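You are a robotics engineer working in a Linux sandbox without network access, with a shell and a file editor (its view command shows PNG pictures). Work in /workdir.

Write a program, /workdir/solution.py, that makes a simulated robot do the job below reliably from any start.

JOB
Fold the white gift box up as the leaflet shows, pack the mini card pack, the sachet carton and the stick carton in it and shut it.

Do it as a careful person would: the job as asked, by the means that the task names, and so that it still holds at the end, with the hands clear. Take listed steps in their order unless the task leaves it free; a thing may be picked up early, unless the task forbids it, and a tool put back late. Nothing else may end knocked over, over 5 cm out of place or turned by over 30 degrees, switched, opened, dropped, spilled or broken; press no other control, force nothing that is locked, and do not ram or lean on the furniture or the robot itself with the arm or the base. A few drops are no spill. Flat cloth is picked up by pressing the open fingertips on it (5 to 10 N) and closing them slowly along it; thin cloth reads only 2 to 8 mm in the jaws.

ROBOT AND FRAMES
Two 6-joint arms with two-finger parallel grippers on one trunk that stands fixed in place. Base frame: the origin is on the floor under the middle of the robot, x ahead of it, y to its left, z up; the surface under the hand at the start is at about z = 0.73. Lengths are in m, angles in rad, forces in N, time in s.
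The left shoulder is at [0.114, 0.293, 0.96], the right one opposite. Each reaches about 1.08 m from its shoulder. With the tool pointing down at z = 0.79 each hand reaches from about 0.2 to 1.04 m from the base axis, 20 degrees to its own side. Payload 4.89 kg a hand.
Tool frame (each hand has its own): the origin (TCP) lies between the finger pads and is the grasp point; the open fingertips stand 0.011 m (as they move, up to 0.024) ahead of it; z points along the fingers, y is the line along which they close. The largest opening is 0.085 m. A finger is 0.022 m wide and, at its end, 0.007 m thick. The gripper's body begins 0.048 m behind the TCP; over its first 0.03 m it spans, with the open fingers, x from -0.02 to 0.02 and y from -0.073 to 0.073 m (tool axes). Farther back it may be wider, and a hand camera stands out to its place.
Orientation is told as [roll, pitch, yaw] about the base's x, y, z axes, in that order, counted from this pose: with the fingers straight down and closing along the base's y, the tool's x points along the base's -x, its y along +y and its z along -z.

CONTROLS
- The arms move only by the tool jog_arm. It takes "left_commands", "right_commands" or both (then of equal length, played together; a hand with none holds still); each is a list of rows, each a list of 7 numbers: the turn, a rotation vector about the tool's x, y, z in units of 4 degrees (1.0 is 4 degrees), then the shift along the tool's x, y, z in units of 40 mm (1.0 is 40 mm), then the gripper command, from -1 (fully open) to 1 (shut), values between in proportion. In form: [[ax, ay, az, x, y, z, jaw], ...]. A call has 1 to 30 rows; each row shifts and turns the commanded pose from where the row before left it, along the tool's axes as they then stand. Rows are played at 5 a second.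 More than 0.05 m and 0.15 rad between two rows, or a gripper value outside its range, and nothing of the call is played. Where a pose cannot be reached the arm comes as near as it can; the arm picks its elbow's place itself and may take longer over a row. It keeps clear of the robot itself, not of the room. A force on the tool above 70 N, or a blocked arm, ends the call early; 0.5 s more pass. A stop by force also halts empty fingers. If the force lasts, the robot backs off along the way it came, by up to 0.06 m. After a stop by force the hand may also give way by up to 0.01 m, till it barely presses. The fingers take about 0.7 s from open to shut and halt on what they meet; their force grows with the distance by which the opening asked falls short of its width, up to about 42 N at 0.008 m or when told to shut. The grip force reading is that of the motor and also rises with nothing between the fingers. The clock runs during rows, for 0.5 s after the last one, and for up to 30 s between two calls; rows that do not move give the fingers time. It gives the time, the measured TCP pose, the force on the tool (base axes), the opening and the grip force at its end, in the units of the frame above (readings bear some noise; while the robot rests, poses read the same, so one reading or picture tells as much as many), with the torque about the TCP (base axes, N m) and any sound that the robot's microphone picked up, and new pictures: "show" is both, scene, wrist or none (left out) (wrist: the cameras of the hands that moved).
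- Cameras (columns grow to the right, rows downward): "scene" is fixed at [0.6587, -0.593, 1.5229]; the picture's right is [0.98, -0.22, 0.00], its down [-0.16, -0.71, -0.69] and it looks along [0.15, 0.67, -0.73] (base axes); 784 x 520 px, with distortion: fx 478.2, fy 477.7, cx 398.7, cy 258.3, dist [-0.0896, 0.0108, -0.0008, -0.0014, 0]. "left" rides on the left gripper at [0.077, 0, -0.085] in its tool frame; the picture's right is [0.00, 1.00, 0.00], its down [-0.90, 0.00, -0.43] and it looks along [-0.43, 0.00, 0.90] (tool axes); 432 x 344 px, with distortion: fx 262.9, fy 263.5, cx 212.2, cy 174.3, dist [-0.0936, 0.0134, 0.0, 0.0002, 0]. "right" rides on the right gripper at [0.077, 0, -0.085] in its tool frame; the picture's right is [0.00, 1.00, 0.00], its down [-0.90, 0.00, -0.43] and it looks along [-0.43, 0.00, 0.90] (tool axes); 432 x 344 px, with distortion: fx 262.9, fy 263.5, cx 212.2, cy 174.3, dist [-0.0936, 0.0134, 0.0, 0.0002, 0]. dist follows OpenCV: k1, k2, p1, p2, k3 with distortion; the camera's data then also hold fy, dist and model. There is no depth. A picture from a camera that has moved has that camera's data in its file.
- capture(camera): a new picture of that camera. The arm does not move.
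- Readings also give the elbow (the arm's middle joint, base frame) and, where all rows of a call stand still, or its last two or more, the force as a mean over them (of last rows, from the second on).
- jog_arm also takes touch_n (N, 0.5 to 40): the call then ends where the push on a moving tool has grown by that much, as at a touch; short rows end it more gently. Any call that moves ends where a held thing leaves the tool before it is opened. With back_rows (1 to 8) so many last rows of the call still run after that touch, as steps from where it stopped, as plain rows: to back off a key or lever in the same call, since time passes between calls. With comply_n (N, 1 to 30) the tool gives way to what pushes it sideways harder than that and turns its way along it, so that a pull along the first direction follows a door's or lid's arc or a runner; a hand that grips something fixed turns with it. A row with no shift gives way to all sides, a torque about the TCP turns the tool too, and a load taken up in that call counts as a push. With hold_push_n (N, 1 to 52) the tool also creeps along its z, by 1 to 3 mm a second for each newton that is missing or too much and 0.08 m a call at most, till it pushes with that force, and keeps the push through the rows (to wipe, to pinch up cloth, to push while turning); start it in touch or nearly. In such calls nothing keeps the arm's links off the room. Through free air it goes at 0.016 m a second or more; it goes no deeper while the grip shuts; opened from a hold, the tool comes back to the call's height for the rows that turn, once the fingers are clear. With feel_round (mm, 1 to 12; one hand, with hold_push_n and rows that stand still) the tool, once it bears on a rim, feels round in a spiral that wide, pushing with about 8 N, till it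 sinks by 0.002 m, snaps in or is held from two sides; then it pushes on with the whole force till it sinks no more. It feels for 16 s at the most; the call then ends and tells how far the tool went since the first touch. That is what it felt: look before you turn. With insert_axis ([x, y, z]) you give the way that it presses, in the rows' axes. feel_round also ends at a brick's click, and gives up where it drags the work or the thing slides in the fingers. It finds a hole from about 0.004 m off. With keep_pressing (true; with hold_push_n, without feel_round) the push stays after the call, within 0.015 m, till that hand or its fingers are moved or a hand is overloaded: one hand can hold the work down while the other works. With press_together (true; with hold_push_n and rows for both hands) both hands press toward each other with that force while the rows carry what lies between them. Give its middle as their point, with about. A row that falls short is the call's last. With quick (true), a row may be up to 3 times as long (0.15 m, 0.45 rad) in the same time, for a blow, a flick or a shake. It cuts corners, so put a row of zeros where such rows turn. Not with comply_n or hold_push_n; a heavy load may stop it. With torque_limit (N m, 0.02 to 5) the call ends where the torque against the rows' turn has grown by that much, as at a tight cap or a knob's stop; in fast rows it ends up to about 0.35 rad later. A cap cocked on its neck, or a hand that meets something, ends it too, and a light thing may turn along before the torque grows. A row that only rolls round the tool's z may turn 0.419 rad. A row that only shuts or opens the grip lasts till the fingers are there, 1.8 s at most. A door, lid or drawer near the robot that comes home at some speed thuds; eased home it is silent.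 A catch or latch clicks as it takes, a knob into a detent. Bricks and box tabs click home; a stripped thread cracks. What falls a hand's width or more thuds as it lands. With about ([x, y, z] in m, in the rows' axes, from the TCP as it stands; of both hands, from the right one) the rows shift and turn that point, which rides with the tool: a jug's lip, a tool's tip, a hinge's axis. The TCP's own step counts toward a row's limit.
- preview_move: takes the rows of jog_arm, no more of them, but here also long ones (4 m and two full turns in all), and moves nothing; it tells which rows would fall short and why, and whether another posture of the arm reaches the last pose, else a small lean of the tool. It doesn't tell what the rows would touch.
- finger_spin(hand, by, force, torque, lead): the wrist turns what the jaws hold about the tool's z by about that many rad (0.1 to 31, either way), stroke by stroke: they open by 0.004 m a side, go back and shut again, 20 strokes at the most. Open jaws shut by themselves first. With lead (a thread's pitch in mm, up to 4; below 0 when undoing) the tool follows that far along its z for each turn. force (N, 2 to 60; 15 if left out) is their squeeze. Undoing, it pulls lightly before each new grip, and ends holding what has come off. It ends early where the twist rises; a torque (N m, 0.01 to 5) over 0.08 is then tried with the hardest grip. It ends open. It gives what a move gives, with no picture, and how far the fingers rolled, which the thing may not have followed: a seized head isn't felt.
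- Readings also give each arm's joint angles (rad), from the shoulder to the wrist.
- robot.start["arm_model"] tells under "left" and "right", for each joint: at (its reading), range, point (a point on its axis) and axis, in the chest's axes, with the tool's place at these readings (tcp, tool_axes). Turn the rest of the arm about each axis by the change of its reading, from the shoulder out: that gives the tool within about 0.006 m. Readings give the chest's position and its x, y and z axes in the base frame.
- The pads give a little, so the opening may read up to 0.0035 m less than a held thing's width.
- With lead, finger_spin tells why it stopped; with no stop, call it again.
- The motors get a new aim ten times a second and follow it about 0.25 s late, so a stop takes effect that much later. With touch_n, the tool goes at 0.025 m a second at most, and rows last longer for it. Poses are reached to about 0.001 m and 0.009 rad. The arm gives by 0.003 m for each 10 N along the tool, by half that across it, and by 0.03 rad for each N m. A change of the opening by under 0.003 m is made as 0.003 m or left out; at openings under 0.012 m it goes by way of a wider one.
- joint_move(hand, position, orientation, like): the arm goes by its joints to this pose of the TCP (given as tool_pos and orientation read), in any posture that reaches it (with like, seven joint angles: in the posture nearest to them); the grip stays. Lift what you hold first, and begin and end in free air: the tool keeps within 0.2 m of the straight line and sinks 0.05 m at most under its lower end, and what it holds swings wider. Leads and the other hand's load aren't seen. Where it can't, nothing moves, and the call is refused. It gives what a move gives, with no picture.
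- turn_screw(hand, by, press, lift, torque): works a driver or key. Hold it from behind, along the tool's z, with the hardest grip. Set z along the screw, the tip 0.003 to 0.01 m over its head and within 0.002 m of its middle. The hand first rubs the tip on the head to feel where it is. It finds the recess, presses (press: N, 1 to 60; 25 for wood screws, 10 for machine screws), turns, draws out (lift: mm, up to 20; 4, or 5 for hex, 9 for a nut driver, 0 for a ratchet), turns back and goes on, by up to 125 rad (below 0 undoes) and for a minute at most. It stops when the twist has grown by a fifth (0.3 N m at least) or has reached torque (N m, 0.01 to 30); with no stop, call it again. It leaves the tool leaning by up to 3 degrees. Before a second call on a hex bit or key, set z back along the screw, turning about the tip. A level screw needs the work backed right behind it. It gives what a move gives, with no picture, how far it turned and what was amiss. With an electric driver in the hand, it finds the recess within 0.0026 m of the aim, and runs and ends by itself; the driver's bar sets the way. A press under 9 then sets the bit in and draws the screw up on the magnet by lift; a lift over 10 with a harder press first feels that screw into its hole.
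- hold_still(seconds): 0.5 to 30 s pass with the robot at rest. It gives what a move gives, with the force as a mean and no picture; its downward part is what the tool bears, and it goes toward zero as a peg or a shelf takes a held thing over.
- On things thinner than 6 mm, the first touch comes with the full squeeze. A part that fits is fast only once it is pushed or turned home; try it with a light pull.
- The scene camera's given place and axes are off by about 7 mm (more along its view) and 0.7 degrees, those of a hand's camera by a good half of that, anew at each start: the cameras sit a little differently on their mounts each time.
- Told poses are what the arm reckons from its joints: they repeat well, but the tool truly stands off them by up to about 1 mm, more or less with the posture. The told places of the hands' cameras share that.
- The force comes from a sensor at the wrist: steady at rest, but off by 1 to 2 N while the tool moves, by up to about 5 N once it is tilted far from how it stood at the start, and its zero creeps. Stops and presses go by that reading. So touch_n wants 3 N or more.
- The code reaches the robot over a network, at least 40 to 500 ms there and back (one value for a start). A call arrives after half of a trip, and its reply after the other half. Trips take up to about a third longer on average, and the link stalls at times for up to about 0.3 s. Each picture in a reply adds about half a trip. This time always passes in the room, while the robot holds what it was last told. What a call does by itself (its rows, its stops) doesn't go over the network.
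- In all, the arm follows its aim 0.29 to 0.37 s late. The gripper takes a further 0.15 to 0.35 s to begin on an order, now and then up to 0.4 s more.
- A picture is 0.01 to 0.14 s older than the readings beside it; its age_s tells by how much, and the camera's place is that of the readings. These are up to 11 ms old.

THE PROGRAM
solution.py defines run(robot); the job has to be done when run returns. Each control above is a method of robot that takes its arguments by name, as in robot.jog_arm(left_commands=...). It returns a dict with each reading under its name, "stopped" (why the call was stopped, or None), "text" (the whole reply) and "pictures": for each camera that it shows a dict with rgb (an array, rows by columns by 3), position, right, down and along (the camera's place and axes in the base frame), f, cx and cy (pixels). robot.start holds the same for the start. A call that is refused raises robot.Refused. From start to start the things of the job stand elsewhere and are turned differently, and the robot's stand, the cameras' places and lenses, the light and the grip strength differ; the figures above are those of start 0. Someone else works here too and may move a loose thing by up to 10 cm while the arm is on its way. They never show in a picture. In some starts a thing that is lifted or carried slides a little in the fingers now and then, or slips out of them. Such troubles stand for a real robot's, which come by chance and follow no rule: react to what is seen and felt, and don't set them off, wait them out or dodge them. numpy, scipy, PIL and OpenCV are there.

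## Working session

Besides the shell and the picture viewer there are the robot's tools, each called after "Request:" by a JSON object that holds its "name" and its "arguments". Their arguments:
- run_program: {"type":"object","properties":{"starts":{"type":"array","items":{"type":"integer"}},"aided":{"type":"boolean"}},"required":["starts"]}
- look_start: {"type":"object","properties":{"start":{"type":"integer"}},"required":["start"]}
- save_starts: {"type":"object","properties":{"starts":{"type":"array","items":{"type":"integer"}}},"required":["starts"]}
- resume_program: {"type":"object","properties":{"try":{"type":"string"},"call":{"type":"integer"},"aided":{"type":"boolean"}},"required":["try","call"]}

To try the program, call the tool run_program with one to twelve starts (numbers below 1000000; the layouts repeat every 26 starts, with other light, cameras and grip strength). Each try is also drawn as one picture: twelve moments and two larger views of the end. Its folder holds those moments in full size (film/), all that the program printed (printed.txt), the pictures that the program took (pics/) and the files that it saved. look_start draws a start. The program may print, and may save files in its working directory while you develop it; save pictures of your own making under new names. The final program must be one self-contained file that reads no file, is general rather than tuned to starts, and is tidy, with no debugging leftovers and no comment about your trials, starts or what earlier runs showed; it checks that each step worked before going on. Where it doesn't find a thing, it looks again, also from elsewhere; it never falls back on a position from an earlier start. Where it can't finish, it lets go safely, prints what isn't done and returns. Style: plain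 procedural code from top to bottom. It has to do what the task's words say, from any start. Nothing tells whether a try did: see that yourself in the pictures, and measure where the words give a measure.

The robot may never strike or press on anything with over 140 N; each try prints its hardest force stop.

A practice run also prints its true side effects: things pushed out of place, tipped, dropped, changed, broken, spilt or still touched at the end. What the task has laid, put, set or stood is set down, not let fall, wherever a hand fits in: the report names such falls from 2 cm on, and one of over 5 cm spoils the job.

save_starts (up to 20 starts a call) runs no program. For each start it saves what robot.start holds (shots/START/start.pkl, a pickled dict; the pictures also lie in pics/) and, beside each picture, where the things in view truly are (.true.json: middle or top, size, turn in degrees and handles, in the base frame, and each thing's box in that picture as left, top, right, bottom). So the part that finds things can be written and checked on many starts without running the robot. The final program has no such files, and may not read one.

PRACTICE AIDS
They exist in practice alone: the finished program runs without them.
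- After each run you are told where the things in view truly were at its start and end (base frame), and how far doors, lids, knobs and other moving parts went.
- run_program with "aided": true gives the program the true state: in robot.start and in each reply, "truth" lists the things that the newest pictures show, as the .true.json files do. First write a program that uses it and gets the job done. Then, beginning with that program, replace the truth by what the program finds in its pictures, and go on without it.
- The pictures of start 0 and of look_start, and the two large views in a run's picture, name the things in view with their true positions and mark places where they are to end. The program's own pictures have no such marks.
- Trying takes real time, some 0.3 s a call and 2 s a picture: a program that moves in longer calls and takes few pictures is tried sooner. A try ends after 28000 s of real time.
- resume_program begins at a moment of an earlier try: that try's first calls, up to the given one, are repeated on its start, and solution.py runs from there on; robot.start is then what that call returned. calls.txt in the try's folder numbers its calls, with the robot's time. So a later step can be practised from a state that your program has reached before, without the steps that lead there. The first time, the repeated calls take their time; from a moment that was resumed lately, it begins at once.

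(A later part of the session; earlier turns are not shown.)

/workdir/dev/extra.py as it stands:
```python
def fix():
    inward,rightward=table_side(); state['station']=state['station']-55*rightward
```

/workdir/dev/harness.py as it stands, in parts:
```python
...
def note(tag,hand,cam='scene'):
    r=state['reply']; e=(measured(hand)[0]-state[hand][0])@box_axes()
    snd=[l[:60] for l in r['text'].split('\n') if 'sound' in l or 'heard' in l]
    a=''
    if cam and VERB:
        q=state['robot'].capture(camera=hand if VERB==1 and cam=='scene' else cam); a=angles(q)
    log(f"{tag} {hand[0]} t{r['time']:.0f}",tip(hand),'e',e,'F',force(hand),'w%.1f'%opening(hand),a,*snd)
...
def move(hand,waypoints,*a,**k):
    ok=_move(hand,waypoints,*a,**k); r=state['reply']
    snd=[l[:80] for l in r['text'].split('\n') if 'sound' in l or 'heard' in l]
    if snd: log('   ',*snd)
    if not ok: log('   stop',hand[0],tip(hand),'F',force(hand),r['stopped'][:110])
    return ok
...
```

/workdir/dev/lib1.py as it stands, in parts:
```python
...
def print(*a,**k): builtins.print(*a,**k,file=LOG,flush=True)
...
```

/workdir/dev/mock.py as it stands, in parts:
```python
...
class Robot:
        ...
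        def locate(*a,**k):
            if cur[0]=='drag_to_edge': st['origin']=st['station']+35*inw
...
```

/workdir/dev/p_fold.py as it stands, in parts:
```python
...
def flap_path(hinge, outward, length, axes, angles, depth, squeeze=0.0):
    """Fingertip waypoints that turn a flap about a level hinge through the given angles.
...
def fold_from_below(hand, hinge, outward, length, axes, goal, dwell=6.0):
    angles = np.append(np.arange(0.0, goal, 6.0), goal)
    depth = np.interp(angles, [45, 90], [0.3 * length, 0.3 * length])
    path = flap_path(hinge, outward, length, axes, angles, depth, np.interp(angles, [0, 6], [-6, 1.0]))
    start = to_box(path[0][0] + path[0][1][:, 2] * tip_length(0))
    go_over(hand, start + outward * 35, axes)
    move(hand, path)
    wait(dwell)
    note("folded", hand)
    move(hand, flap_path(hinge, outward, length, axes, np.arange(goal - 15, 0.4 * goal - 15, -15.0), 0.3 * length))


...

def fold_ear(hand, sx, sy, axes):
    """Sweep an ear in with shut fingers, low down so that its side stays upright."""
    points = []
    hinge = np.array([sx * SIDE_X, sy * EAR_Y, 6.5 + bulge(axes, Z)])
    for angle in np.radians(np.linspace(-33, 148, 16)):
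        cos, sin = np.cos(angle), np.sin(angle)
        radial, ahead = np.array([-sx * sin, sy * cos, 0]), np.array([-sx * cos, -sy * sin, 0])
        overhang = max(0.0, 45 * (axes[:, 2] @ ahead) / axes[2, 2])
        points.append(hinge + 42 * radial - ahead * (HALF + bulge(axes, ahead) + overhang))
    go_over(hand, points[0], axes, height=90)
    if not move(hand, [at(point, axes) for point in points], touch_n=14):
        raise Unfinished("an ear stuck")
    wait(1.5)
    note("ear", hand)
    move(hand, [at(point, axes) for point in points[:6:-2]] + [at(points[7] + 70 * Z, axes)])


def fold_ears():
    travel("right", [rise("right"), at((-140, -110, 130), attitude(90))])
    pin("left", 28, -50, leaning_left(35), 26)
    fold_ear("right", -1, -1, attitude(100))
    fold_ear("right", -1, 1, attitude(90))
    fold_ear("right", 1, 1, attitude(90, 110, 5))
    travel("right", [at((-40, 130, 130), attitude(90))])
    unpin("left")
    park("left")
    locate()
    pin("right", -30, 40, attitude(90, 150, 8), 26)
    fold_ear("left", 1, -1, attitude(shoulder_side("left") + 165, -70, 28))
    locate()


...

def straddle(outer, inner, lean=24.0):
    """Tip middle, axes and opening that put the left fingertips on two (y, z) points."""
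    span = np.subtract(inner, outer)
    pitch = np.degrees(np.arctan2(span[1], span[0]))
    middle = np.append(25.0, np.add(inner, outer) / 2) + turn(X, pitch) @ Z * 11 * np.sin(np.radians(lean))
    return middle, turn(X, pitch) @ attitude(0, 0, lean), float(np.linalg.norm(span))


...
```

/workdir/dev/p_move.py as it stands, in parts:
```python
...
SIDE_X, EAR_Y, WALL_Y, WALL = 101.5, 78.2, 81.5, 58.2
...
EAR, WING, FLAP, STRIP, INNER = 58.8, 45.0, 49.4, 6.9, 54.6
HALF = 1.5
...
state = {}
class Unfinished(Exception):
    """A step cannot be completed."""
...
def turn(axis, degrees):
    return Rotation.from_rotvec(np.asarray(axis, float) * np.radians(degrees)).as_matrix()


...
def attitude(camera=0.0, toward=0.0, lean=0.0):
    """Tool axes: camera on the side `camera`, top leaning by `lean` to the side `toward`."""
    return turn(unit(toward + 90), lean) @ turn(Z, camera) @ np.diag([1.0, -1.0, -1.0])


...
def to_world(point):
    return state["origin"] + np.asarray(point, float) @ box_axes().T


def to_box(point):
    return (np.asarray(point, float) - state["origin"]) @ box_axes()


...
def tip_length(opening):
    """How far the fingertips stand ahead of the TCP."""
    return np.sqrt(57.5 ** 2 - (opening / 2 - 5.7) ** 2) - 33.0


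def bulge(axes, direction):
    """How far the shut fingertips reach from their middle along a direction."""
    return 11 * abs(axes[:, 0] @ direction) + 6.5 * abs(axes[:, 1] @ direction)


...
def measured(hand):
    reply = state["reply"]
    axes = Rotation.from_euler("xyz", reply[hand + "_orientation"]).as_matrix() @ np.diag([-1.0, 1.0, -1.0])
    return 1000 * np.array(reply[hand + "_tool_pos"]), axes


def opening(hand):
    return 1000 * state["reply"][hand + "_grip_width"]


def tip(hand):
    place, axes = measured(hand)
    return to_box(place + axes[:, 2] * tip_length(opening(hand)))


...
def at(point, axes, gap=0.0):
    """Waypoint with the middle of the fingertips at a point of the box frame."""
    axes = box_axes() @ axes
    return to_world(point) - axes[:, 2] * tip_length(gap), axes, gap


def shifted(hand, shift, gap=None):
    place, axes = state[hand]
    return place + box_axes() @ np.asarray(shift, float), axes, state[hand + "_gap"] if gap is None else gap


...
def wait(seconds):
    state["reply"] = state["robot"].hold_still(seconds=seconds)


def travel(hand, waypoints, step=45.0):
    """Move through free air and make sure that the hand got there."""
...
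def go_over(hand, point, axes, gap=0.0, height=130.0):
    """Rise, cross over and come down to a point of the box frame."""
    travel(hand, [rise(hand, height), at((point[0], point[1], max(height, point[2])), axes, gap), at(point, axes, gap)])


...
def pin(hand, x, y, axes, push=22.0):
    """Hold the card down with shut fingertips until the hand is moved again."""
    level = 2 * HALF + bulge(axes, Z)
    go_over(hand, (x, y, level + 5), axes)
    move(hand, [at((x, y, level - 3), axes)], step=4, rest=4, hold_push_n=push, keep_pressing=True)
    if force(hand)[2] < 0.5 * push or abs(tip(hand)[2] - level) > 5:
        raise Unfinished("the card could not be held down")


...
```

```bash
cd /workdir
python - <<'E'
s=open('dev/p_fold.py').read()
a=s.index('def fold_ear(');b=s.index('def fold_ears')
s=s[:a]+'''def fold_ear(hand, sx, sy, axes):
    """Sweep an ear in by its tip with shut fingers; pushed higher up, it would dig into the wall below."""
    points = []
    for angle in np.linspace(-38 + 4 * sx, 148, 16):
        cos, sin = np.cos(np.radians(angle)), np.sin(np.radians(angle))
        radial, ahead = np.array([-sx * sin, sy * cos, 0]), np.array([-sx * cos, -sy * sin, 0])
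        overhang = max(0.0, 30 * (axes[:, 2] @ ahead) / axes[2, 2])
        reach = np.interp(angle, [45, 100], [49, 42]) * radial - ahead * (HALF + bulge(axes, ahead) + overhang)
        points.append(reach + (sx * SIDE_X, sy * EAR_Y, 26))
    go_over(hand, points[0], axes, height=90)
    if not move(hand, [at(point, axes) for point in points], touch_n=14):
        raise Unfinished("an ear stuck")
    wait(1.5)
    note("ear", hand)
    move(hand, [at(point, axes) for point in points[:6:-2]] + [at(points[7] + 55 * Z, axes)])


'''+s[b:]
s=s.replace('-1, -1, attitude(100))','-1, -1, attitude(135))').replace('-1, 1, attitude(90))','-1, 1, attitude(45))').replace('attitude(90, 110, 5)','attitude(135)')
open('dev/p_fold.py','w').write(s)
E
rm dev/extra.py; python dev/mock.py drag_to_edge,square_up,fold_ears | grep ears;  dev/mk fold_ears,raise_front 26 fold_near_side
```

```text
fold_ears S 491/737 30cam-w3 | S+ 510/758 31cam-w3 | S- 480/724 29cam-w3 | T1 706/527 lim5 33cam-w3 | T20 705/498 lim2 36cam-w3 | T- 724/552 lim8 29cam-w3 | T22 673/613 27cam-w3
resume 026_start1 ['39', '101.1', 's', 'jog_arm']
```

Request:
{"name": "resume_program", "arguments": {"try": "026_start1", "call": 39, "aided": true}}

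```text
start 1: the program ran to its end; ended at 213 s after 35 calls; force stops 0; side effects: gift box is still touched; picture: runs/027_start1/film.png
truly, at the start (base frame, m): white gift box middle [0.554, -0.578, 0.731], turned 133.0 degrees; mini card pack middle [0.801, -0.339, 0.742], turned 2.0 degrees; white gift box inside top [0.553, -0.579, 0.733], turned 133.0 degrees; sachet carton middle [0.798, -0.259, 0.742], turned 1.0 degrees; stick carton middle [0.803, -0.406, 0.742], turned 3.0 degrees; white gift box back wall middle [0.473, -0.654, 0.731], turned to -0.0 degrees (shut 90.0, open 0.0); white gift box right back ear middle [0.386, -0.556, 0.731], turned to 0.0 degrees (shut 90.0, open 0.0); white gift box right side middle [0.464, -0.483, 0.731], turned to 0.0 degrees (shut 90.0, open 0.0); white gift box lid middle [0.397, -0.726, 0.731], turned to 0.0 degrees (shut 90.0, open 0.0); white gift box left back ear middle [0.565, -0.746, 0.731], turned to 0.0 degrees (shut 90.0, open 0.0); white gift box right lid wing middle [0.312, -0.641, 0.731], turned to 0.0 degrees (shut 90.0, open 0.0); white gift box left side middle [0.644, -0.673, 0.731], turned to 0.0 degrees (shut 90.0, open 0.0); white gift box front wall middle [0.635, -0.502, 0.731], turned to -0.0 degrees (shut 90.0, open 0.0); white gift box left lid wing middle [0.476, -0.815, 0.731], turned to 0.0 degrees (shut 90.0, open 0.0); white gift box right front ear middle [0.543, -0.409, 0.731], turned to -0.0 degrees (shut 90.0, open 0.0); white gift box wall top middle [0.658, -0.479, 0.731], turned to -0.0 degrees (shut 90.0, open 0.0)
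truly, at the end (base frame, m): white gift box middle [0.502, -0.481, 0.731], turned 150.0 degrees; mini card pack middle [0.801, -0.339, 0.742], turned 2.0 degrees; white gift box inside top [0.502, -0.482, 0.733], turned 150.0 degrees; sachet carton middle [0.798, -0.259, 0.742], turned 1.0 degrees; stick carton middle [0.803, -0.406, 0.742], turned 3.0 degrees; white gift box left back ear middle [0.528, -0.591, 0.765], turned to 82.2 degrees (shut 90.0, open 0.0); white gift box back wall middle [0.447, -0.577, 0.731], turned to 0.1 degrees (shut 90.0, open 0.0); white gift box left side middle [0.594, -0.534, 0.76], turned to 81.2 degrees (shut 90.0, open 0.0); white gift box right front ear middle [0.475, -0.371, 0.766], turned to 82.6 degrees (shut 90.0, open 0.0); white gift box right back ear middle [0.394, -0.511, 0.766], turned to 86.4 degrees (shut 90.0, open 0.0); white gift box left front ear middle [0.611, -0.447, 0.765], turned to 78.8 degrees (shut 90.0, open 0.0); white gift box right side middle [0.409, -0.427, 0.76], turned to 78.2 degrees (shut 90.0, open 0.0); white gift box front wall middle [0.554, -0.392, 0.752], turned to 44.2 degrees (shut 90.0, open 0.0); white gift box inner wall middle [0.576, -0.353, 0.798], turned to 1.2 degrees (shut 90.0, open 0.0); white gift box wall top middle [0.565, -0.372, 0.775], turned to 1.4 degrees (shut 90.0, open 0.0); white gift box lid middle [0.395, -0.668, 0.732], turned to -0.1 degrees (shut 90.0, open 0.0)
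truly, parts that move: white gift box back wall turns from 90 (shut) to 0 (open) degrees: -0 at the start, -0.4 to 0.2 on the way, 0.1 at the end; white gift box right back ear turns from 90 (shut) to 0 (open) degrees: 0 at the start, -27.9 to 152.6 on the way, 86.4 at the end; white gift box right side turns from 90 (shut) to 0 (open) degrees: 0 at the start, 0 to 147 on the way, 78.2 at the end; white gift box lid turns from 90 (shut) to 0 (open) degrees: 0 at the start, -0.2 to 0.3 on the way, -0.1 at the end; white gift box left back ear turns from 90 (shut) to 0 (open) degrees: 0 at the start, -20 to 145.9 on the way, 82.2 at the end; white gift box right lid wing turns from 90 (shut) to 0 (open) degrees: 0 at the start, 0 to 0.1 on the way, 0.1 at the end; white gift box left side turns from 90 (shut) to 0 (open) degrees: 0 at the start, 0 to 89.6 on the way, 81.2 at the end; white gift box front wall turns from 90 (shut) to 0 (open) degrees: -0 at the start, -0 to 89.8 on the way, 44.2 at the end
```

```bash
cd /workdir; dev/last 200
```

```text
== fold_ears t101
ear r t126 [-68.9 -49.3 25.6] e [-1.3 0.6 -0.4] F [0.3 -1.1 0.4] w0.0 lfe:138 ls:87 rs:86 rfe:-13 lbe:-20 rbe:-13
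ear r t143 [-68. 49.1 26.] e [-0.4 -0.8 -0.] F [0.7 0.8 0.] w0.0 lbe:146 ls:86 rs:86 rfe:-13 lfe:79 rbe:-13
ear r t160 [67.4 49.9 25.1] e [-0.3 -0. -0.9] F [-1.1 0.7 -0.5] w0.0 rbe:153 rs:80 rfe:-13 lfe:79 ls:84 lbe:82
 loc [-5. 4.8] -0.2 lbe:82 rbe:86 ls:84 rs:80 rfe:-13 lfe:79
ear l t195 [71.2 -47.8 26.6] e [0.2 0. 0.6] F [-0.6 -0.8 -0.3] w0.0 rfe:146 lbe:82 rs:79 ls:84 rbe:86 lfe:79
 loc [-0.6 0.4] -0.1 rfe:83 ls:84 rbe:86 lfe:79 rs:78
== raise_front t198
front l t209 [88.5 -92.6 50.] e [0.5 -0.7 0.5] F [-0.4 -2.7 1.] w0.0 rfe:90 ls:81 wt:2 rs:78 iw:1 fw:90 rbe:86 lfe:90
front l t212 [138.1 -158.3 15.2] e [0.2 -0.7 0.1] F [-0.5 -0.2 -0.3] w0.0 ls:81 rfe:83 rbe:86 lfe:79 rs:78 fw:44 iw:1 wt:1
```

```bash
cd /workdir; cat > dev/extra.py <<'E'
def exp():
    axes=attitude(-40,-40,45); hinge=np.array([SIDE_X,-20,HALF])
    P=lambda a:flap_path(hinge,X,WALL,axes,a,15.)
    p=P([62.])[0]; go_over("left",to_box(p[0]+p[1][:,2]*tip_length(0)),axes,height=90)
    for goal,hold in((90,0.5),(96,0.5),(96,6),(104,6)):
        move("left",P([75.,goal]),step=5); wait(hold); note("in%d"%goal,"left")
        move("left",P([70.]),rest=3); note("out","left")
E
dev/mk exp,raise_front,roll_front 27 fold_ears
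```

```text
resume 027_start1 ['68', '198.4', 's', 'jog_arm']
```

Request:
{"name": "resume_program", "arguments": {"try": "027_start1", "call": 68, "aided": true}}

```text
start 1: the program ran to its end; ended at 286 s after 49 calls; force stops 0; side effects: gift box is still touched; gift box inner is still touched; picture: runs/028_start1/film.png
truly, at the start (base frame, m): white gift box middle [0.554, -0.578, 0.731], turned 133.0 degrees; mini card pack middle [0.801, -0.339, 0.742], turned 2.0 degrees; white gift box inside top [0.553, -0.579, 0.733], turned 133.0 degrees; sachet carton middle [0.798, -0.259, 0.742], turned 1.0 degrees; stick carton middle [0.803, -0.406, 0.742], turned 3.0 degrees; white gift box back wall middle [0.473, -0.654, 0.731], turned to -0.0 degrees (shut 90.0, open 0.0); white gift box right back ear middle [0.386, -0.556, 0.731], turned to 0.0 degrees (shut 90.0, open 0.0); white gift box right side middle [0.464, -0.483, 0.731], turned to 0.0 degrees (shut 90.0, open 0.0); white gift box lid middle [0.397, -0.726, 0.731], turned to 0.0 degrees (shut 90.0, open 0.0); white gift box left back ear middle [0.565, -0.746, 0.731], turned to 0.0 degrees (shut 90.0, open 0.0); white gift box right lid wing middle [0.312, -0.641, 0.731], turned to 0.0 degrees (shut 90.0, open 0.0); white gift box left side middle [0.644, -0.673, 0.731], turned to 0.0 degrees (shut 90.0, open 0.0); white gift box front wall middle [0.635, -0.502, 0.731], turned to -0.0 degrees (shut 90.0, open 0.0); white gift box left lid wing middle [0.476, -0.815, 0.731], turned to 0.0 degrees (shut 90.0, open 0.0); white gift box right front ear middle [0.543, -0.409, 0.731], turned to -0.0 degrees (shut 90.0, open 0.0); white gift box wall top middle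 [0.658, -0.479, 0.731], turned to -0.0 degrees (shut 90.0, open 0.0)
truly, at the end (base frame, m): white gift box middle [0.505, -0.483, 0.731], turned 149.0 degrees; mini card pack middle [0.801, -0.339, 0.742], turned 2.0 degrees; white gift box inside top [0.504, -0.484, 0.733], turned 149.0 degrees; sachet carton middle [0.798, -0.259, 0.742], turned 1.0 degrees; stick carton middle [0.803, -0.406, 0.742], turned 3.0 degrees; white gift box right front ear middle [0.483, -0.378, 0.762], turned to 89.5 degrees (shut 90.0, open 0.0); white gift box inner wall middle [0.54, -0.424, 0.767], turned to 113.7 degrees (shut 90.0, open 0.0); white gift box front wall middle [0.547, -0.412, 0.761], turned to 89.4 degrees (shut 90.0, open 0.0); white gift box wall top middle [0.546, -0.414, 0.792], turned to 49.0 degrees (shut 90.0, open 0.0); white gift box left back ear middle [0.526, -0.591, 0.762], turned to 82.1 degrees (shut 90.0, open 0.0); white gift box back wall middle [0.448, -0.577, 0.731], turned to 0.1 degrees (shut 90.0, open 0.0); white gift box left side middle [0.593, -0.535, 0.761], turned to 87.8 degrees (shut 90.0, open 0.0); white gift box right side middle [0.417, -0.43, 0.761], turned to 87.8 degrees (shut 90.0, open 0.0); white gift box right back ear middle [0.401, -0.513, 0.762], turned to 86.3 degrees (shut 90.0, open 0.0); white gift box lid middle [0.394, -0.668, 0.732], turned to -0.1 degrees (shut 90.0, open 0.0); white gift box left lid wing middle [0.495, -0.732, 0.732], turned to 0.0 degrees (shut 90.0, open 0.0)
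truly, parts that move: white gift box back wall turns from 90 (shut) to 0 (open) degrees: -0 at the start, -0 to 0.2 on the way, 0.1 at the end; white gift box right back ear turns from 90 (shut) to 0 (open) degrees: 0 at the start, -12.8 to 152.6 on the way, 86.3 at the end; white gift box right side turns from 90 (shut) to 0 (open) degrees: 0 at the start, 0 to 92 on the way, 87.8 at the end; white gift box lid turns from 90 (shut) to 0 (open) degrees: 0 at the start, -0.1 to 0 on the way, -0.1 at the end; white gift box left back ear turns from 90 (shut) to 0 (open) degrees: 0 at the start, -20 to 145.9 on the way, 82.1 at the end; white gift box right lid wing turns from 90 (shut) to 0 (open) degrees: 0 at the start, 0 to 0.1 on the way, 0.1 at the end; white gift box left side turns from 90 (shut) to 0 (open) degrees: 0 at the start, 0 to 88.3 on the way, 87.8 at the end; white gift box front wall turns from 90 (shut) to 0 (open) degrees: -0 at the start, -0 to 92.1 on the way, 89.4 at the end
```

```bash
cd /workdir; dev/last 200
```

```text
== exp t198
in90 l t208 [112.9 -20.1 45.2] e [-0.2 -0.1 0.5] F [-0.2 -0.2 -0.3] w0.0 rs:89 lbe:82 rfe:83 ls:84 rbe:86 lfe:79
out l t211 [128.7 -20.2 37.5] e [-0.3 -0.2 0.1] F [-0.6 0.1 -0.7] w0.0 rs:87 lbe:82 ls:84 rfe:83 rbe:86 lfe:79
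in96 l t214 [109. -19.7 44.4] e [1.3 0.2 -1.2] F [4.5 -0.3 -2.6] w0.0 rs:92 lbe:82 rfe:83 ls:84 rbe:86 lfe:79
out l t216 [129. -20.4 36.9] e [-0.1 -0.4 -0.5] F [0. 0. 0.1] w0.0 rs:87 lbe:82 ls:84 rfe:83 rbe:86 lfe:79
in96 l t226 [108.9 -20.2 44.4] e [1.2 -0.3 -1.2] F [3.7 -0.6 -1.9] w0.0 rs:92 lbe:82 rfe:83 ls:84 rbe:86 lfe:79
out l t228 [128.9 -20.4 37.2] e [-0.2 -0.5 -0.2] F [-0.5 0.1 0.] w0.0 rs:87 lbe:82 ls:84 rfe:83 rbe:86 lfe:79
in104 l t237 [103.9 -20.3 43.6] e [3.5 -0.4 -2.] F [11.6 -4. -0.6] w0.0 rs:92 lbe:82 rfe:83 ls:84 rbe:86 lfe:79
out l t240 [129.2 -20.3 37.1] e [0.1 -0.3 -0.3] F [-0.4 -0.1 0.1] w0.0 rs:87 lbe:82 ls:84 rfe:83 rbe:86 lfe:79
== raise_front t240
front l t247 [88.5 -93.5 50.1] e [0.5 -1.5 0.5] F [1. -3.1 1.2] w0.0 rfe:90 lbe:82 ls:81 rs:84 rbe:86 iw:1 fw:90 lfe:90
front l t250 [138.9 -158.3 14.7] e [1. -0.7 -0.5] F [-0.4 0.1 -0.3] w0.0 lbe:82 ls:81 rbe:86 rfe:83 lfe:79 rs:84 fw:44 iw:1
== roll_front t250
fork l t257 [25. -105.7 83.] e [0.1 -0.2 -0.1] F [-0.9 -0.8 -0.2] w65.9 iw:3 wt:4 lbe:82 rfe:89 fw:88 ls:80 rbe:86 lfe:89 rs:83
fork l t260 [25. -88.4 82.6] e [-0. -1.2 0.3] F [-0.8 -3. -0.2] w62.1 iw:9 wt:10 lbe:82 rfe:93 fw:91 ls:80 rbe:86 lfe:92 rs:83
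fork l t262 [25.1 -72. 76.9] e [-0.2 -0.6 1.5] F [0.6 -3.4 1.6] w59.7 wt:23 iw:13 lbe:82 fw:92 rfe:107 ls:80 rbe:86 lfe:101 rs:83
fork l t265 [25.1 -65.1 71.4] e [0. -0.6 2.] F [-0.6 -0.5 3.8] w55.9 wt:43 iw:13 lbe:82 rfe:106 fw:92 ls:80 rbe:86 rs:83 lfe:101
fork l t268 [25. -60.7 64.] e [0.1 -0. 3.3] F [0.2 -0.5 5.2] w50.8 wt:40 iw:41 rfe:102 lbe:82 fw:92 ls:80 rs:83 rbe:86 lfe:99
fork l t271 [24.7 -60.5 54.6] e [-0.2 0.2 4.9] F [1.4 1.4 8.2] w45.9 wt:32 iw:72 rfe:96 fw:91 lbe:82 ls:82 rs:83 rbe:86 lfe:95
fork l t274 [24.5 -63.2 45.8] e [-0.5 0.6 6.7] F [-0.8 2.1 11.7] w39.7 wt:31 iw:93 rfe:93 fw:91 lbe:82 ls:83 rs:83 rbe:86 lfe:93
fork l t277 [24.2 -69.8 39.4] e [-0.6 0.4 10.9] F [1. 0.9 19.3] w28.9 wt:35 iw:108 rfe:90 fw:90 lbe:82 ls:85 rs:85 rbe:86 lfe:90
fork l t280 [24. -74.7 32.] e [-0.8 3. 8.5] F [-1.2 9.6 15.] w18.9 wt:49 rfe:90 iw:116 fw:90 lbe:82 ls:87 rs:87 rbe:86 lfe:90
pinch l t282 [23.8 -78.7 28.1] e [-0.9 -0.7 5.1] F [-0.1 2.2 12.3] w9.2 wt:58 rfe:90 iw:121 fw:90 lbe:82 ls:88 rs:88 rbe:86 lfe:90
open l t286 [24.2 -77.6 23.4] e [-0.8 0.3 0.1] F [-0.5 6.1 2.4] w30.5 rfe:90 iw:114 fw:89 wt:49 lbe:82 ls:88 rs:88 rbe:86 lfe:90
```

```bash
cd /workdir; python - <<'E'
import json,numpy as np
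t=json.load(open('shots/24/pics/000_scene.true.json'))
t=t['things'] if isinstance(t,dict) else t
b=[x for x in t if x['name']=='white gift box'][0]; a=np.radians(b['yaw']); R=np.array([[np.cos(a),np.sin(a)],[-np.sin(a),np.cos(a)]])
for x in t:
    if 'gift box' in x['name'] and 'centre' in x: print(x['name'][14:],(R@(np.array(x['centre'][:2])-b['centre'][:2])*1000).round(1),x.get('size'),x.get('yaw'))
print(t[3])
E
ls runs/028_start1/pics | tail -4; python - <<'E'
import cv2,glob,numpy as np
f=sorted(glob.glob('/workdir/runs/028_start1/pics/*_left.png'))[-9:]
ims=[cv2.imread(x) for x in f]
cv2.imwrite('/workdir/dev/m1.png',np.vstack([np.hstack(ims[i:i+3]) for i in(0,3,6)]))
E
```

```text
 [0. 0.] [0.203, 0.163, 0.003] 179.0
 right lid wing [118.2 221.1] None None
 right back ear [130.1 108.3] None None
 right side [131.    1.3] None None
 right front ear [ 130.9 -106.7] None None
 lid [ -0.8 217. ] None None
 back wall [1.00e-01 1.11e+02] None None
 lid flap [ -1.6 318. ] None None
 inner wall [   1.1 -175. ] None None
 wall top [   0.5 -143. ] None None
{'name': 'sachet carton', 'centre': [0.867, 0.385, 0.742], 'size': [0.085, 0.048, 0.016], 'yaw': 159.0, 'tilt': 0, 'foot_top_z': [0.734, 0.75], 'box': [307, 181, 360, 232]}
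152_left.json
152_left.png
155_left.json
155_left.png
```

View /workdir/dev/m1.png

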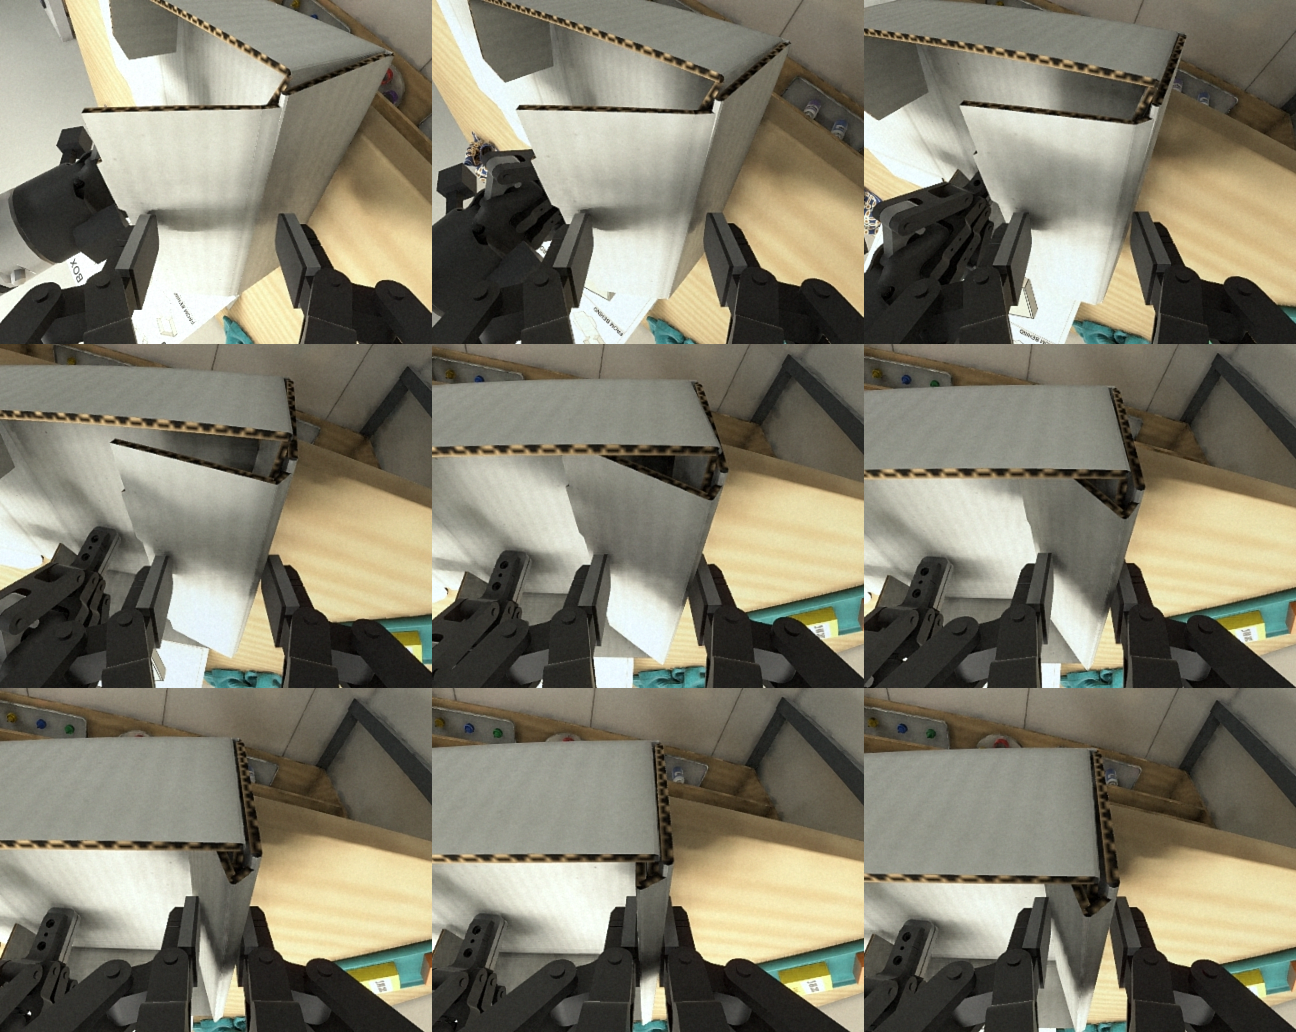

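```bash
cd /workdir
python - <<'E'
s=open('dev/p_fold.py').read()
s=s.replace("np.linspace(-38 + 4 * sx, 148, 16)","np.linspace(-38 + 4 * sx, 152 - 6 * sy, 16)").replace("    wait(1.5)\n","    wait(2.0 - sy)\n")
a=s.index('def fold_ears')
s=s[:a]+'''def straighten_side(hand, sx, axes):
    """Push a side upright again; it sags while its ears are folded."""
    hinge = np.array([sx * SIDE_X, -15, HALF])
    path = flap_path(hinge, sx * X, WALL, axes, [64.0, 80.0, 95.0], 15.0)
    go_over(hand, fingertips(path[0]), axes, height=80)
    move(hand, path[1:], step=6, rest=2)
    note("straight", hand)
    move(hand, path[:1])


'''+s[a:]
s=s.replace('''    fold_ear("right", 1, 1,''','''    straighten_side("right", -1, attitude(90))
    fold_ear("right", 1, 1,''')
s=s.replace('''-70, 28))
    locate()''','''-70, 28))
    straighten_side("left", 1, attitude(-40, -40, 45))
    locate()''')
s=s.replace('''    start = to_box(path[0][0] + path[0][1][:, 2] * tip_length(0))
    go_over(hand, start + outward * 35, axes)''','''    go_over(hand, fingertips(path[0]) + outward * 32, axes)''')
open('dev/p_fold.py','w').write(s)
s=open('dev/p_move.py').read()
s=s.replace('''def tip(hand):
    place, axes = measured(hand)
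    return to_box(place + axes[:, 2] * tip_length(opening(hand)))
''','''def fingertips(waypoint):
    place, axes, gap = waypoint
    return to_box(place + axes[:, 2] * tip_length(gap))


def tip(hand):
    return fingertips((*measured(hand), opening(hand)))
''')
s=s.replace('''    move(hand, [at((x, y, level - 3), axes)], step=4, rest=4, hold_push_n=push, keep_pressing=True)
''','''    move(hand, [at((x, y, level - 8), axes)], step=5)
    note("prepin", hand, None)
    move(hand, [shifted(hand, 0 * Z)], rest=3, hold_push_n=push, keep_pressing=True)
    note("pin", hand, None)
''')
open('dev/p_move.py','w').write(s)
E
rm dev/extra.py; python dev/mock.py drag_to_edge,square_up,fold_ears,raise_front | grep "ears\|raise";  dev/mk fold_ears,raise_front,roll_front 26 fold_near_side
```

```text
resume 026_start1 ['39', '101.1', 's', 'jog_arm']Traceback (most recent call last):
  File "/workdir/dev/mock.py", line 57, in <module>
    if __name__=='__main__': dry(sys.argv[1].split(','),sys.argv[2].split(',') if len(sys.argv)>2 else None)
                             ~~~^^^^^^^^^^^^^^^^^^^^^^^^^^^^^^^^^^^^^^^^^^^^^^^^^^^^^^^^^^^^^^^^^^^^^^^^^^^^
  File "/workdir/dev/mock.py", line 52, in dry
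    cur[0]=s; rb.reset(); t=rb.t; g[s](); m=rb.m
                                  ~~~~^^
  File "<string>", line 169, in fold_ears
  File "<string>", line 214, in pin
Unfinished: the card could not be held down
```

```bash
cd /workdir; sed -i 's/or abs(tip(hand)\[2\] - level) > 5:/or tip(hand)[2] > level + 5:/' dev/p_move.py; python dev/mock.py drag_to_edge,square_up,fold_ears,raise_front | grep "ears\|raise";  dev/mk fold_ears,raise_front,roll_front 26 fold_near_side
```

```text
fold_ears S 491/737 31cam-w3 | S+ 511/758 32cam-w3 | S- 480/724 30cam-w3 | T1 706/527 lim5 33cam-w3 | T20 705/498 lim2 36cam-w3 | T- 723/552 lim8 29cam-w3 | T22 673/613 27cam-w3
raise_front S 419/0  | S+ 435/0  | S- 410/0  | T1 608/0  | T20 614/0  | T- 616/0  | T22 554/0 
resume 026_start1 ['39', '101.1', 's', 'jog_arm']
```

Request:
{"name": "resume_program", "arguments": {"try": "026_start1", "call": 39, "aided": true}}

```text
start 1: the program ran to its end; ended at 267 s after 69 calls; force stops 0; side effects: gift box is still touched; gift box inner is still touched; picture: runs/029_start1/film.png
truly, at the start (base frame, m): white gift box middle [0.554, -0.578, 0.731], turned 133.0 degrees; mini card pack middle [0.801, -0.339, 0.742], turned 2.0 degrees; white gift box inside top [0.553, -0.579, 0.733], turned 133.0 degrees; sachet carton middle [0.798, -0.259, 0.742], turned 1.0 degrees; stick carton middle [0.803, -0.406, 0.742], turned 3.0 degrees; white gift box back wall middle [0.473, -0.654, 0.731], turned to -0.0 degrees (shut 90.0, open 0.0); white gift box right back ear middle [0.386, -0.556, 0.731], turned to 0.0 degrees (shut 90.0, open 0.0); white gift box right side middle [0.464, -0.483, 0.731], turned to 0.0 degrees (shut 90.0, open 0.0); white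 gift box lid middle [0.397, -0.726, 0.731], turned to 0.0 degrees (shut 90.0, open 0.0); white gift box left back ear middle [0.565, -0.746, 0.731], turned to 0.0 degrees (shut 90.0, open 0.0); white gift box right lid wing middle [0.312, -0.641, 0.731], turned to 0.0 degrees (shut 90.0, open 0.0); white gift box left side middle [0.644, -0.673, 0.731], turned to 0.0 degrees (shut 90.0, open 0.0); white gift box front wall middle [0.635, -0.502, 0.731], turned to -0.0 degrees (shut 90.0, open 0.0); white gift box left lid wing middle [0.476, -0.815, 0.731], turned to 0.0 degrees (shut 90.0, open 0.0); white gift box right front ear middle [0.543, -0.409, 0.731], turned to -0.0 degrees (shut 90.0, open 0.0); white gift box wall top middle [0.658, -0.479, 0.731], turned to -0.0 degrees (shut 90.0, open 0.0)
truly, at the end (base frame, m): white gift box middle [0.5, -0.481, 0.731], turned 149.0 degrees; mini card pack middle [0.801, -0.339, 0.742], turned 2.0 degrees; white gift box inside top [0.499, -0.482, 0.733], turned 149.0 degrees; sachet carton middle [0.798, -0.259, 0.742], turned 1.0 degrees; stick carton middle [0.803, -0.406, 0.742], turned 3.0 degrees; white gift box front wall middle [0.542, -0.41, 0.761], turned to 89.0 degrees (shut 90.0, open 0.0); white gift box wall top middle [0.54, -0.413, 0.79], turned to 90.2 degrees (shut 90.0, open 0.0); white gift box inner wall middle [0.534, -0.423, 0.762], turned to 73.0 degrees (shut 90.0, open 0.0); white gift box right front ear middle [0.478, -0.377, 0.761], turned to 89.6 degrees (shut 90.0, open 0.0); white gift box left back ear middle [0.52, -0.59, 0.76], turned to 79.8 degrees (shut 90.0, open 0.0); white gift box left side middle [0.587, -0.533, 0.761], turned to 90.1 degrees (shut 90.0, open 0.0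); white gift box back wall middle [0.443, -0.576, 0.732], turned to 0.4 degrees (shut 90.0, open 0.0); white gift box right side middle [0.413, -0.429, 0.761], turned to 89.8 degrees (shut 90.0, open 0.0); white gift box right back ear middle [0.396, -0.514, 0.761], turned to 82.9 degrees (shut 90.0, open 0.0); white gift box lid middle [0.389, -0.667, 0.732], turned to -0.4 degrees (shut 90.0, open 0.0); white gift box left lid wing middle [0.49, -0.731, 0.732], turned to 0.0 degrees (shut 90.0, open 0.0)
truly, parts that move: white gift box back wall turns from 90 (shut) to 0 (open) degrees: -0 at the start, -0.2 to 0.4 on the way, 0.4 at the end; white gift box right back ear turns from 90 (shut) to 0 (open) degrees: 0 at the start, -12.8 to 148.1 on the way, 82.9 at the end; white gift box right side turns from 90 (shut) to 0 (open) degrees: 0 at the start, 0 to 92 on the way, 89.8 at the end; white gift box lid turns from 90 (shut) to 0 (open) degrees: 0 at the start, -0.4 to 0 on the way, -0.4 at the end; white gift box left back ear turns from 90 (shut) to 0 (open) degrees: 0 at the start, -20 to 143.4 on the way, 79.8 at the end; white gift box right lid wing turns from 90 (shut) to 0 (open) degrees: 0 at the start, 0 to 0.5 on the way, 0.5 at the end; white gift box left side turns from 90 (shut) to 0 (open) degrees: 0 at the start, 0 to 92.1 on the way, 90.1 at the end; white gift box front wall turns from 90 (shut) to 0 (open) degrees: -0 at the start, -0 to 90.5 on the way, 89 at the end
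```

```bash
cd /workdir; dev/last 200
```

```text
== fold_ears t101
prepin l t112 [27.4 -49.5 8.2] e [-0.5 0.3 6.5] F [0.5 0.1 9.7] w0.0 
pin l t114 [24.3 -46.9 7.9] e [0. 0. 0.] F [7.5 -6. 21.4] w0.0 
ear r t129 [-73.5 -44.5 24.9] e [-0.9 0.1 -1.1] F [0.8 0. -0.1] w0.0 lfe:146 ls:83 rfe:-13 rs:86 lbe:-20 rbe:-13
ear r t145 [-67.2 51.3 26.1] e [-0.5 0.3 0.1] F [0.9 0.4 -0.1] w0.0 lbe:143 ls:86 rfe:-13 rs:86 lfe:85 rbe:-13
straight r t153 [-114.3 -12.8 49.5] e [-8.2 2.1 4.3] F [-22.3 4.9 2.2] w0.0 ls:92 lfe:85 rfe:-13 rs:86 lbe:80 rbe:-13
ear r t167 [66.8 51.4 25.8] e [-0.1 0.4 -0.2] F [-1.2 0.2 -0.6] w0.0 rbe:148 rs:82 rfe:-13 lfe:85 lbe:80 ls:89
 loc [-2.3 6.] -0.9 lbe:80 rbe:83 ls:89 rs:81 rfe:-13 lfe:85
prepin r t185 [-30.1 39.6 3.1] e [0. -0.5 6.6] F [4.3 -0.5 18.7] w0.0 
pin r t187 [-30.1 39.6 3.] e [0. 0. 0.] F [2.8 -1.6 27.2] w0.0 
ear l t205 [74.2 -43.8 26.] e [-0.9 -0.3 0.] F [-0.3 -0.9 0.] w0.0 rfe:152 lbe:80 rs:77 ls:89 rbe:83 lfe:85
straight l t218 [109.3 -15.5 44.1] e [0.6 -0.6 -1.4] F [3.3 -1.1 -1.7] w0.0 rs:92 lbe:80 rfe:88 ls:89 rbe:83 lfe:85
 loc [-0.6 -0.] -0.1 rs:87 ls:89 rfe:88 rbe:83 lfe:85
== raise_front t219
front l t227 [88.3 -91.8 50.1] e [0.3 0.1 0.5] F [-0.8 -2.7 1.2] w0.0 rfe:90 ls:87 rs:87 wt:2 iw:1 fw:90 rbe:83 lfe:90
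front l t229 [137.7 -157.3 14.9] e [-0.3 0.2 -0.3] F [-0.5 0.1 -0.3] w0.0 ls:87 rbe:83 rfe:88 lfe:85 rs:87 fw:44 iw:1 wt:1
== roll_front t229
fork l t236 [25.2 -105.3 82.7] e [0.2 0.3 -0.2] F [-0.9 -1. -0.2] w65.9 iw:3 wt:4 fw:88 ls:86 rfe:89 rbe:83 lfe:89 rs:87
fork l t239 [25.4 -88.2 82.] e [0.3 -1. -0.1] F [-0.5 -2.6 0.5] w62.1 iw:9 wt:11 fw:90 rfe:90 ls:86 rbe:83 lfe:90 rs:87
fork l t242 [25.4 -72.5 75.4] e [0.2 -1.1 0.1] F [-1.8 -3.4 2.2] w59.1 wt:26 iw:13 fw:90 rfe:90 ls:86 rbe:83 lfe:90 rs:87
fork l t245 [25.4 -64.8 70.9] e [0.5 -0.4 1.9] F [-0.9 0.7 4.7] w54.0 wt:46 iw:13 fw:90 rfe:90 ls:86 rbe:83 rs:87 lfe:92
fork l t248 [25.4 -60.7 62.2] e [0.4 0.2 1.5] F [-1.2 1.1 5.] w51.3 wt:68 iw:13 lbe:80 fw:90 rfe:90 ls:87 rs:88 rbe:83 lfe:93
fork l t251 [25.5 -60.5 50.9] e [0.5 0.3 1.2] F [-0.6 2.2 5.4] w45.9 wt:92 iw:12 fw:89 rfe:90 lbe:80 ls:89 rs:89 rbe:83 lfe:92
fork l t254 [24.9 -63.6 42.4] e [0. 0.4 3.6] F [-1.7 1.9 9.9] w37.5 wt:98 iw:27 fw:90 rfe:90 lbe:80 ls:90 rs:90 lfe:91 rbe:83
fork l t259 [25.7 -70.2 28.2] e [0.6 0.3 -0.] F [-0.3 1.5 5.2] w24.8 wt:97 iw:58 fw:90 rfe:90 lbe:80 ls:90 rs:90 lfe:90 rbe:83
fork l t261 [25.4 -72.9 28.2] e [0.3 4.9 4.8] F [-1. 11.7 12.5] w20.5 wt:92 iw:70 fw:89 rfe:90 lbe:80 ls:90 rs:90 lfe:90 rbe:83
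pinch l t263 [25.4 -73.2 28.3] e [0.4 4.5 5.2] F [-1. 11.2 11.5] w20.0 wt:90 iw:73 fw:89 rfe:90 lbe:80 ls:90 rs:90 lfe:90 rbe:83
open l t267 [25.4 -76.9 22.3] e [0.2 1. -0.9] F [-1.3 6.5 3.] w30.8 fw:89 wt:90 iw:73 rfe:90 lbe:80 ls:90 rs:90 lfe:90 rbe:83
```

```bash
cd /workdir; python - <<'E'
import cv2,glob,numpy as np
f=sorted(glob.glob('/workdir/runs/029_start1/pics/*_left.png'))[-2:]
ims=[cv2.resize(cv2.imread(x),None,fx=1.5,fy=1.5,interpolation=cv2.INTER_CUBIC) for x in f]
a=np.hstack(ims)
import sys; sys.path.insert(0,'dev')
from util import *
g=sorted(glob.glob('runs/029_start1/film/*'))[-1]
print(g)
cv2.imwrite('/workdir/dev/m1.png',a)
E
tail -5 runs/029_start1/calls.txt; tail -5 runs/029_start1/printed.txt | cut -c1-600
```

```text
runs/029_start1/film/11_267s.png
104 261.4 s capture
105 263.1 s jog_arm
106 263.4 s capture
107 266.7 s jog_arm
108 267.0 s capture
```

View /workdir/dev/m1.png

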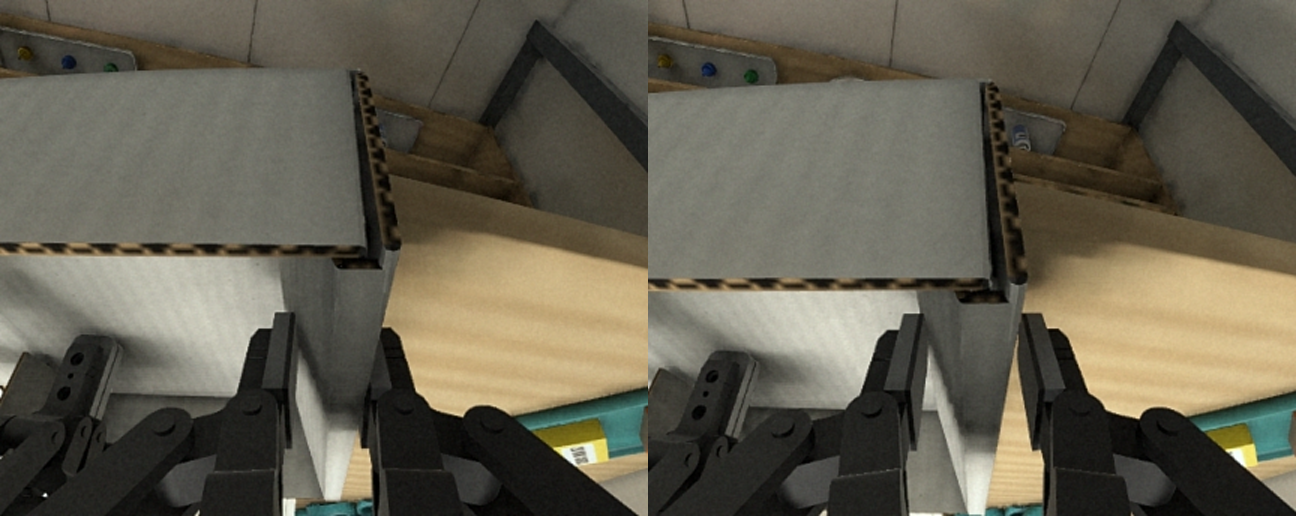

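```bash
cd /workdir; python - <<'E'
s=open('dev/p_fold.py').read()
a=s.index('def straddle')
s=s[:a]+'''def straddle(outer, inner, lean=21.0):
    """Tip middle, axes and opening that put the left fingertips on two (y, z) points."""
    span = np.subtract(inner, outer)
    pitch = np.degrees(np.arctan2(span[1], span[0]))
    middle = np.append(30.0, np.add(inner, outer) / 2) + turn(X, pitch) @ Z * 11 * np.sin(np.radians(lean))
    return middle, turn(X, pitch) @ attitude(0, 0, lean), float(np.linalg.norm(span))


def roll_front():
    path = []
    for angle in np.arange(0.0, 181.0, 7.5):
        half, full = np.radians(angle / 2), np.radians(angle)
        radial = np.array([np.sin(full), np.cos(full)])
        reach = np.interp(angle, [90, 135, 150], [41, 52, 64])
        inner = (np.array([-WALL_Y, WALL + HALF]) + STRIP * np.array([np.sin(half), np.cos(half)])
                 + (min(reach, INNER), reach) * radial + HALF * np.array([-radial[1], radial[0]]))
        inner[1] = max(inner[1], np.interp(angle, [160, 180], [5.5, 8.5]))
        outer = np.array([min(-WALL_Y - HALF, inner[0] - np.interp(angle, [0, 45, 90], [38, 33, 0])), 0.0])
        outer[1] = inner[1] - (inner[0] - outer[0]) * np.tan(np.radians(np.interp(angle, [0, 45, 90, 130], [55, 55, 22, 0])))
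        path.append(straddle(outer, inner))
    first, axes, gap = path[0]
    start = first + (0, -92, -34)
    travel("left", [at(start + (90, -10, 10), axes, gap), at(start, axes, gap)])
    move("left", [at(first + (0, -45, -8), axes, gap), at(first, axes, gap)], step=10, rest=1)
    move("left", [at(*pose) for pose in path[1:17]], step=5, rest=1)
    note("fork", "left")
    for k in range(17, 23, 2):
        move("left", [at(*pose) for pose in path[k:k + 2]], step=3, rest=1)
        note("fork", "left")
    middle, axes, gap = path[-1]
    move("left", [at(middle, axes, 0)], step=2, rest=2)
    note("pinch", "left")
    move("left", [at(middle - 3 * Z, axes, 0)], rest=2)
    note("down", "left")
    move("left", [at(middle, axes, 40)], rest=3)
    note("open", "left")
'''
s=s.replace("[64.0, 80.0, 95.0], 15.0)","[64.0, 80.0, 99.0], 12.0)").replace('''    move(hand, path[1:], step=6, rest=2)
''','''    move(hand, path[1:], step=2.5, touch_n=5)
''')
open('dev/p_fold.py','w').write(s)
s=open('dev/p_move.py').read()
s=s.replace('''    move(hand, [at((x, y, level - 8), axes)], step=5)
    note("prepin", hand, None)
''','''    move(hand, [at((x, y, level - 8 - 25 * (1 + axes[2, 2])), axes)], step=5)
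''').replace('''    note("pin", hand, None)
''','''    note("pin", hand, None)
    state["origin"] = to_world(0.85 * (tip(hand) - (x, y, 0)) * (1, 1, 0))
''')
open('dev/p_move.py','w').write(s)
E
python dev/mock.py drag_to_edge,square_up,fold_ears,raise_front,roll_front | grep "roll";  dev/mk roll_front 29 raise_front
```

```text
roll_front S 553/0  | S+ 571/0  | S- 542/0  | T1 753/0 49w2-w2 | T20 757/0 43w2-w2 | T- 765/0  | T22 705/0 
resume 029_start1 ['83', '229.3', 's', 'jog_arm']
```

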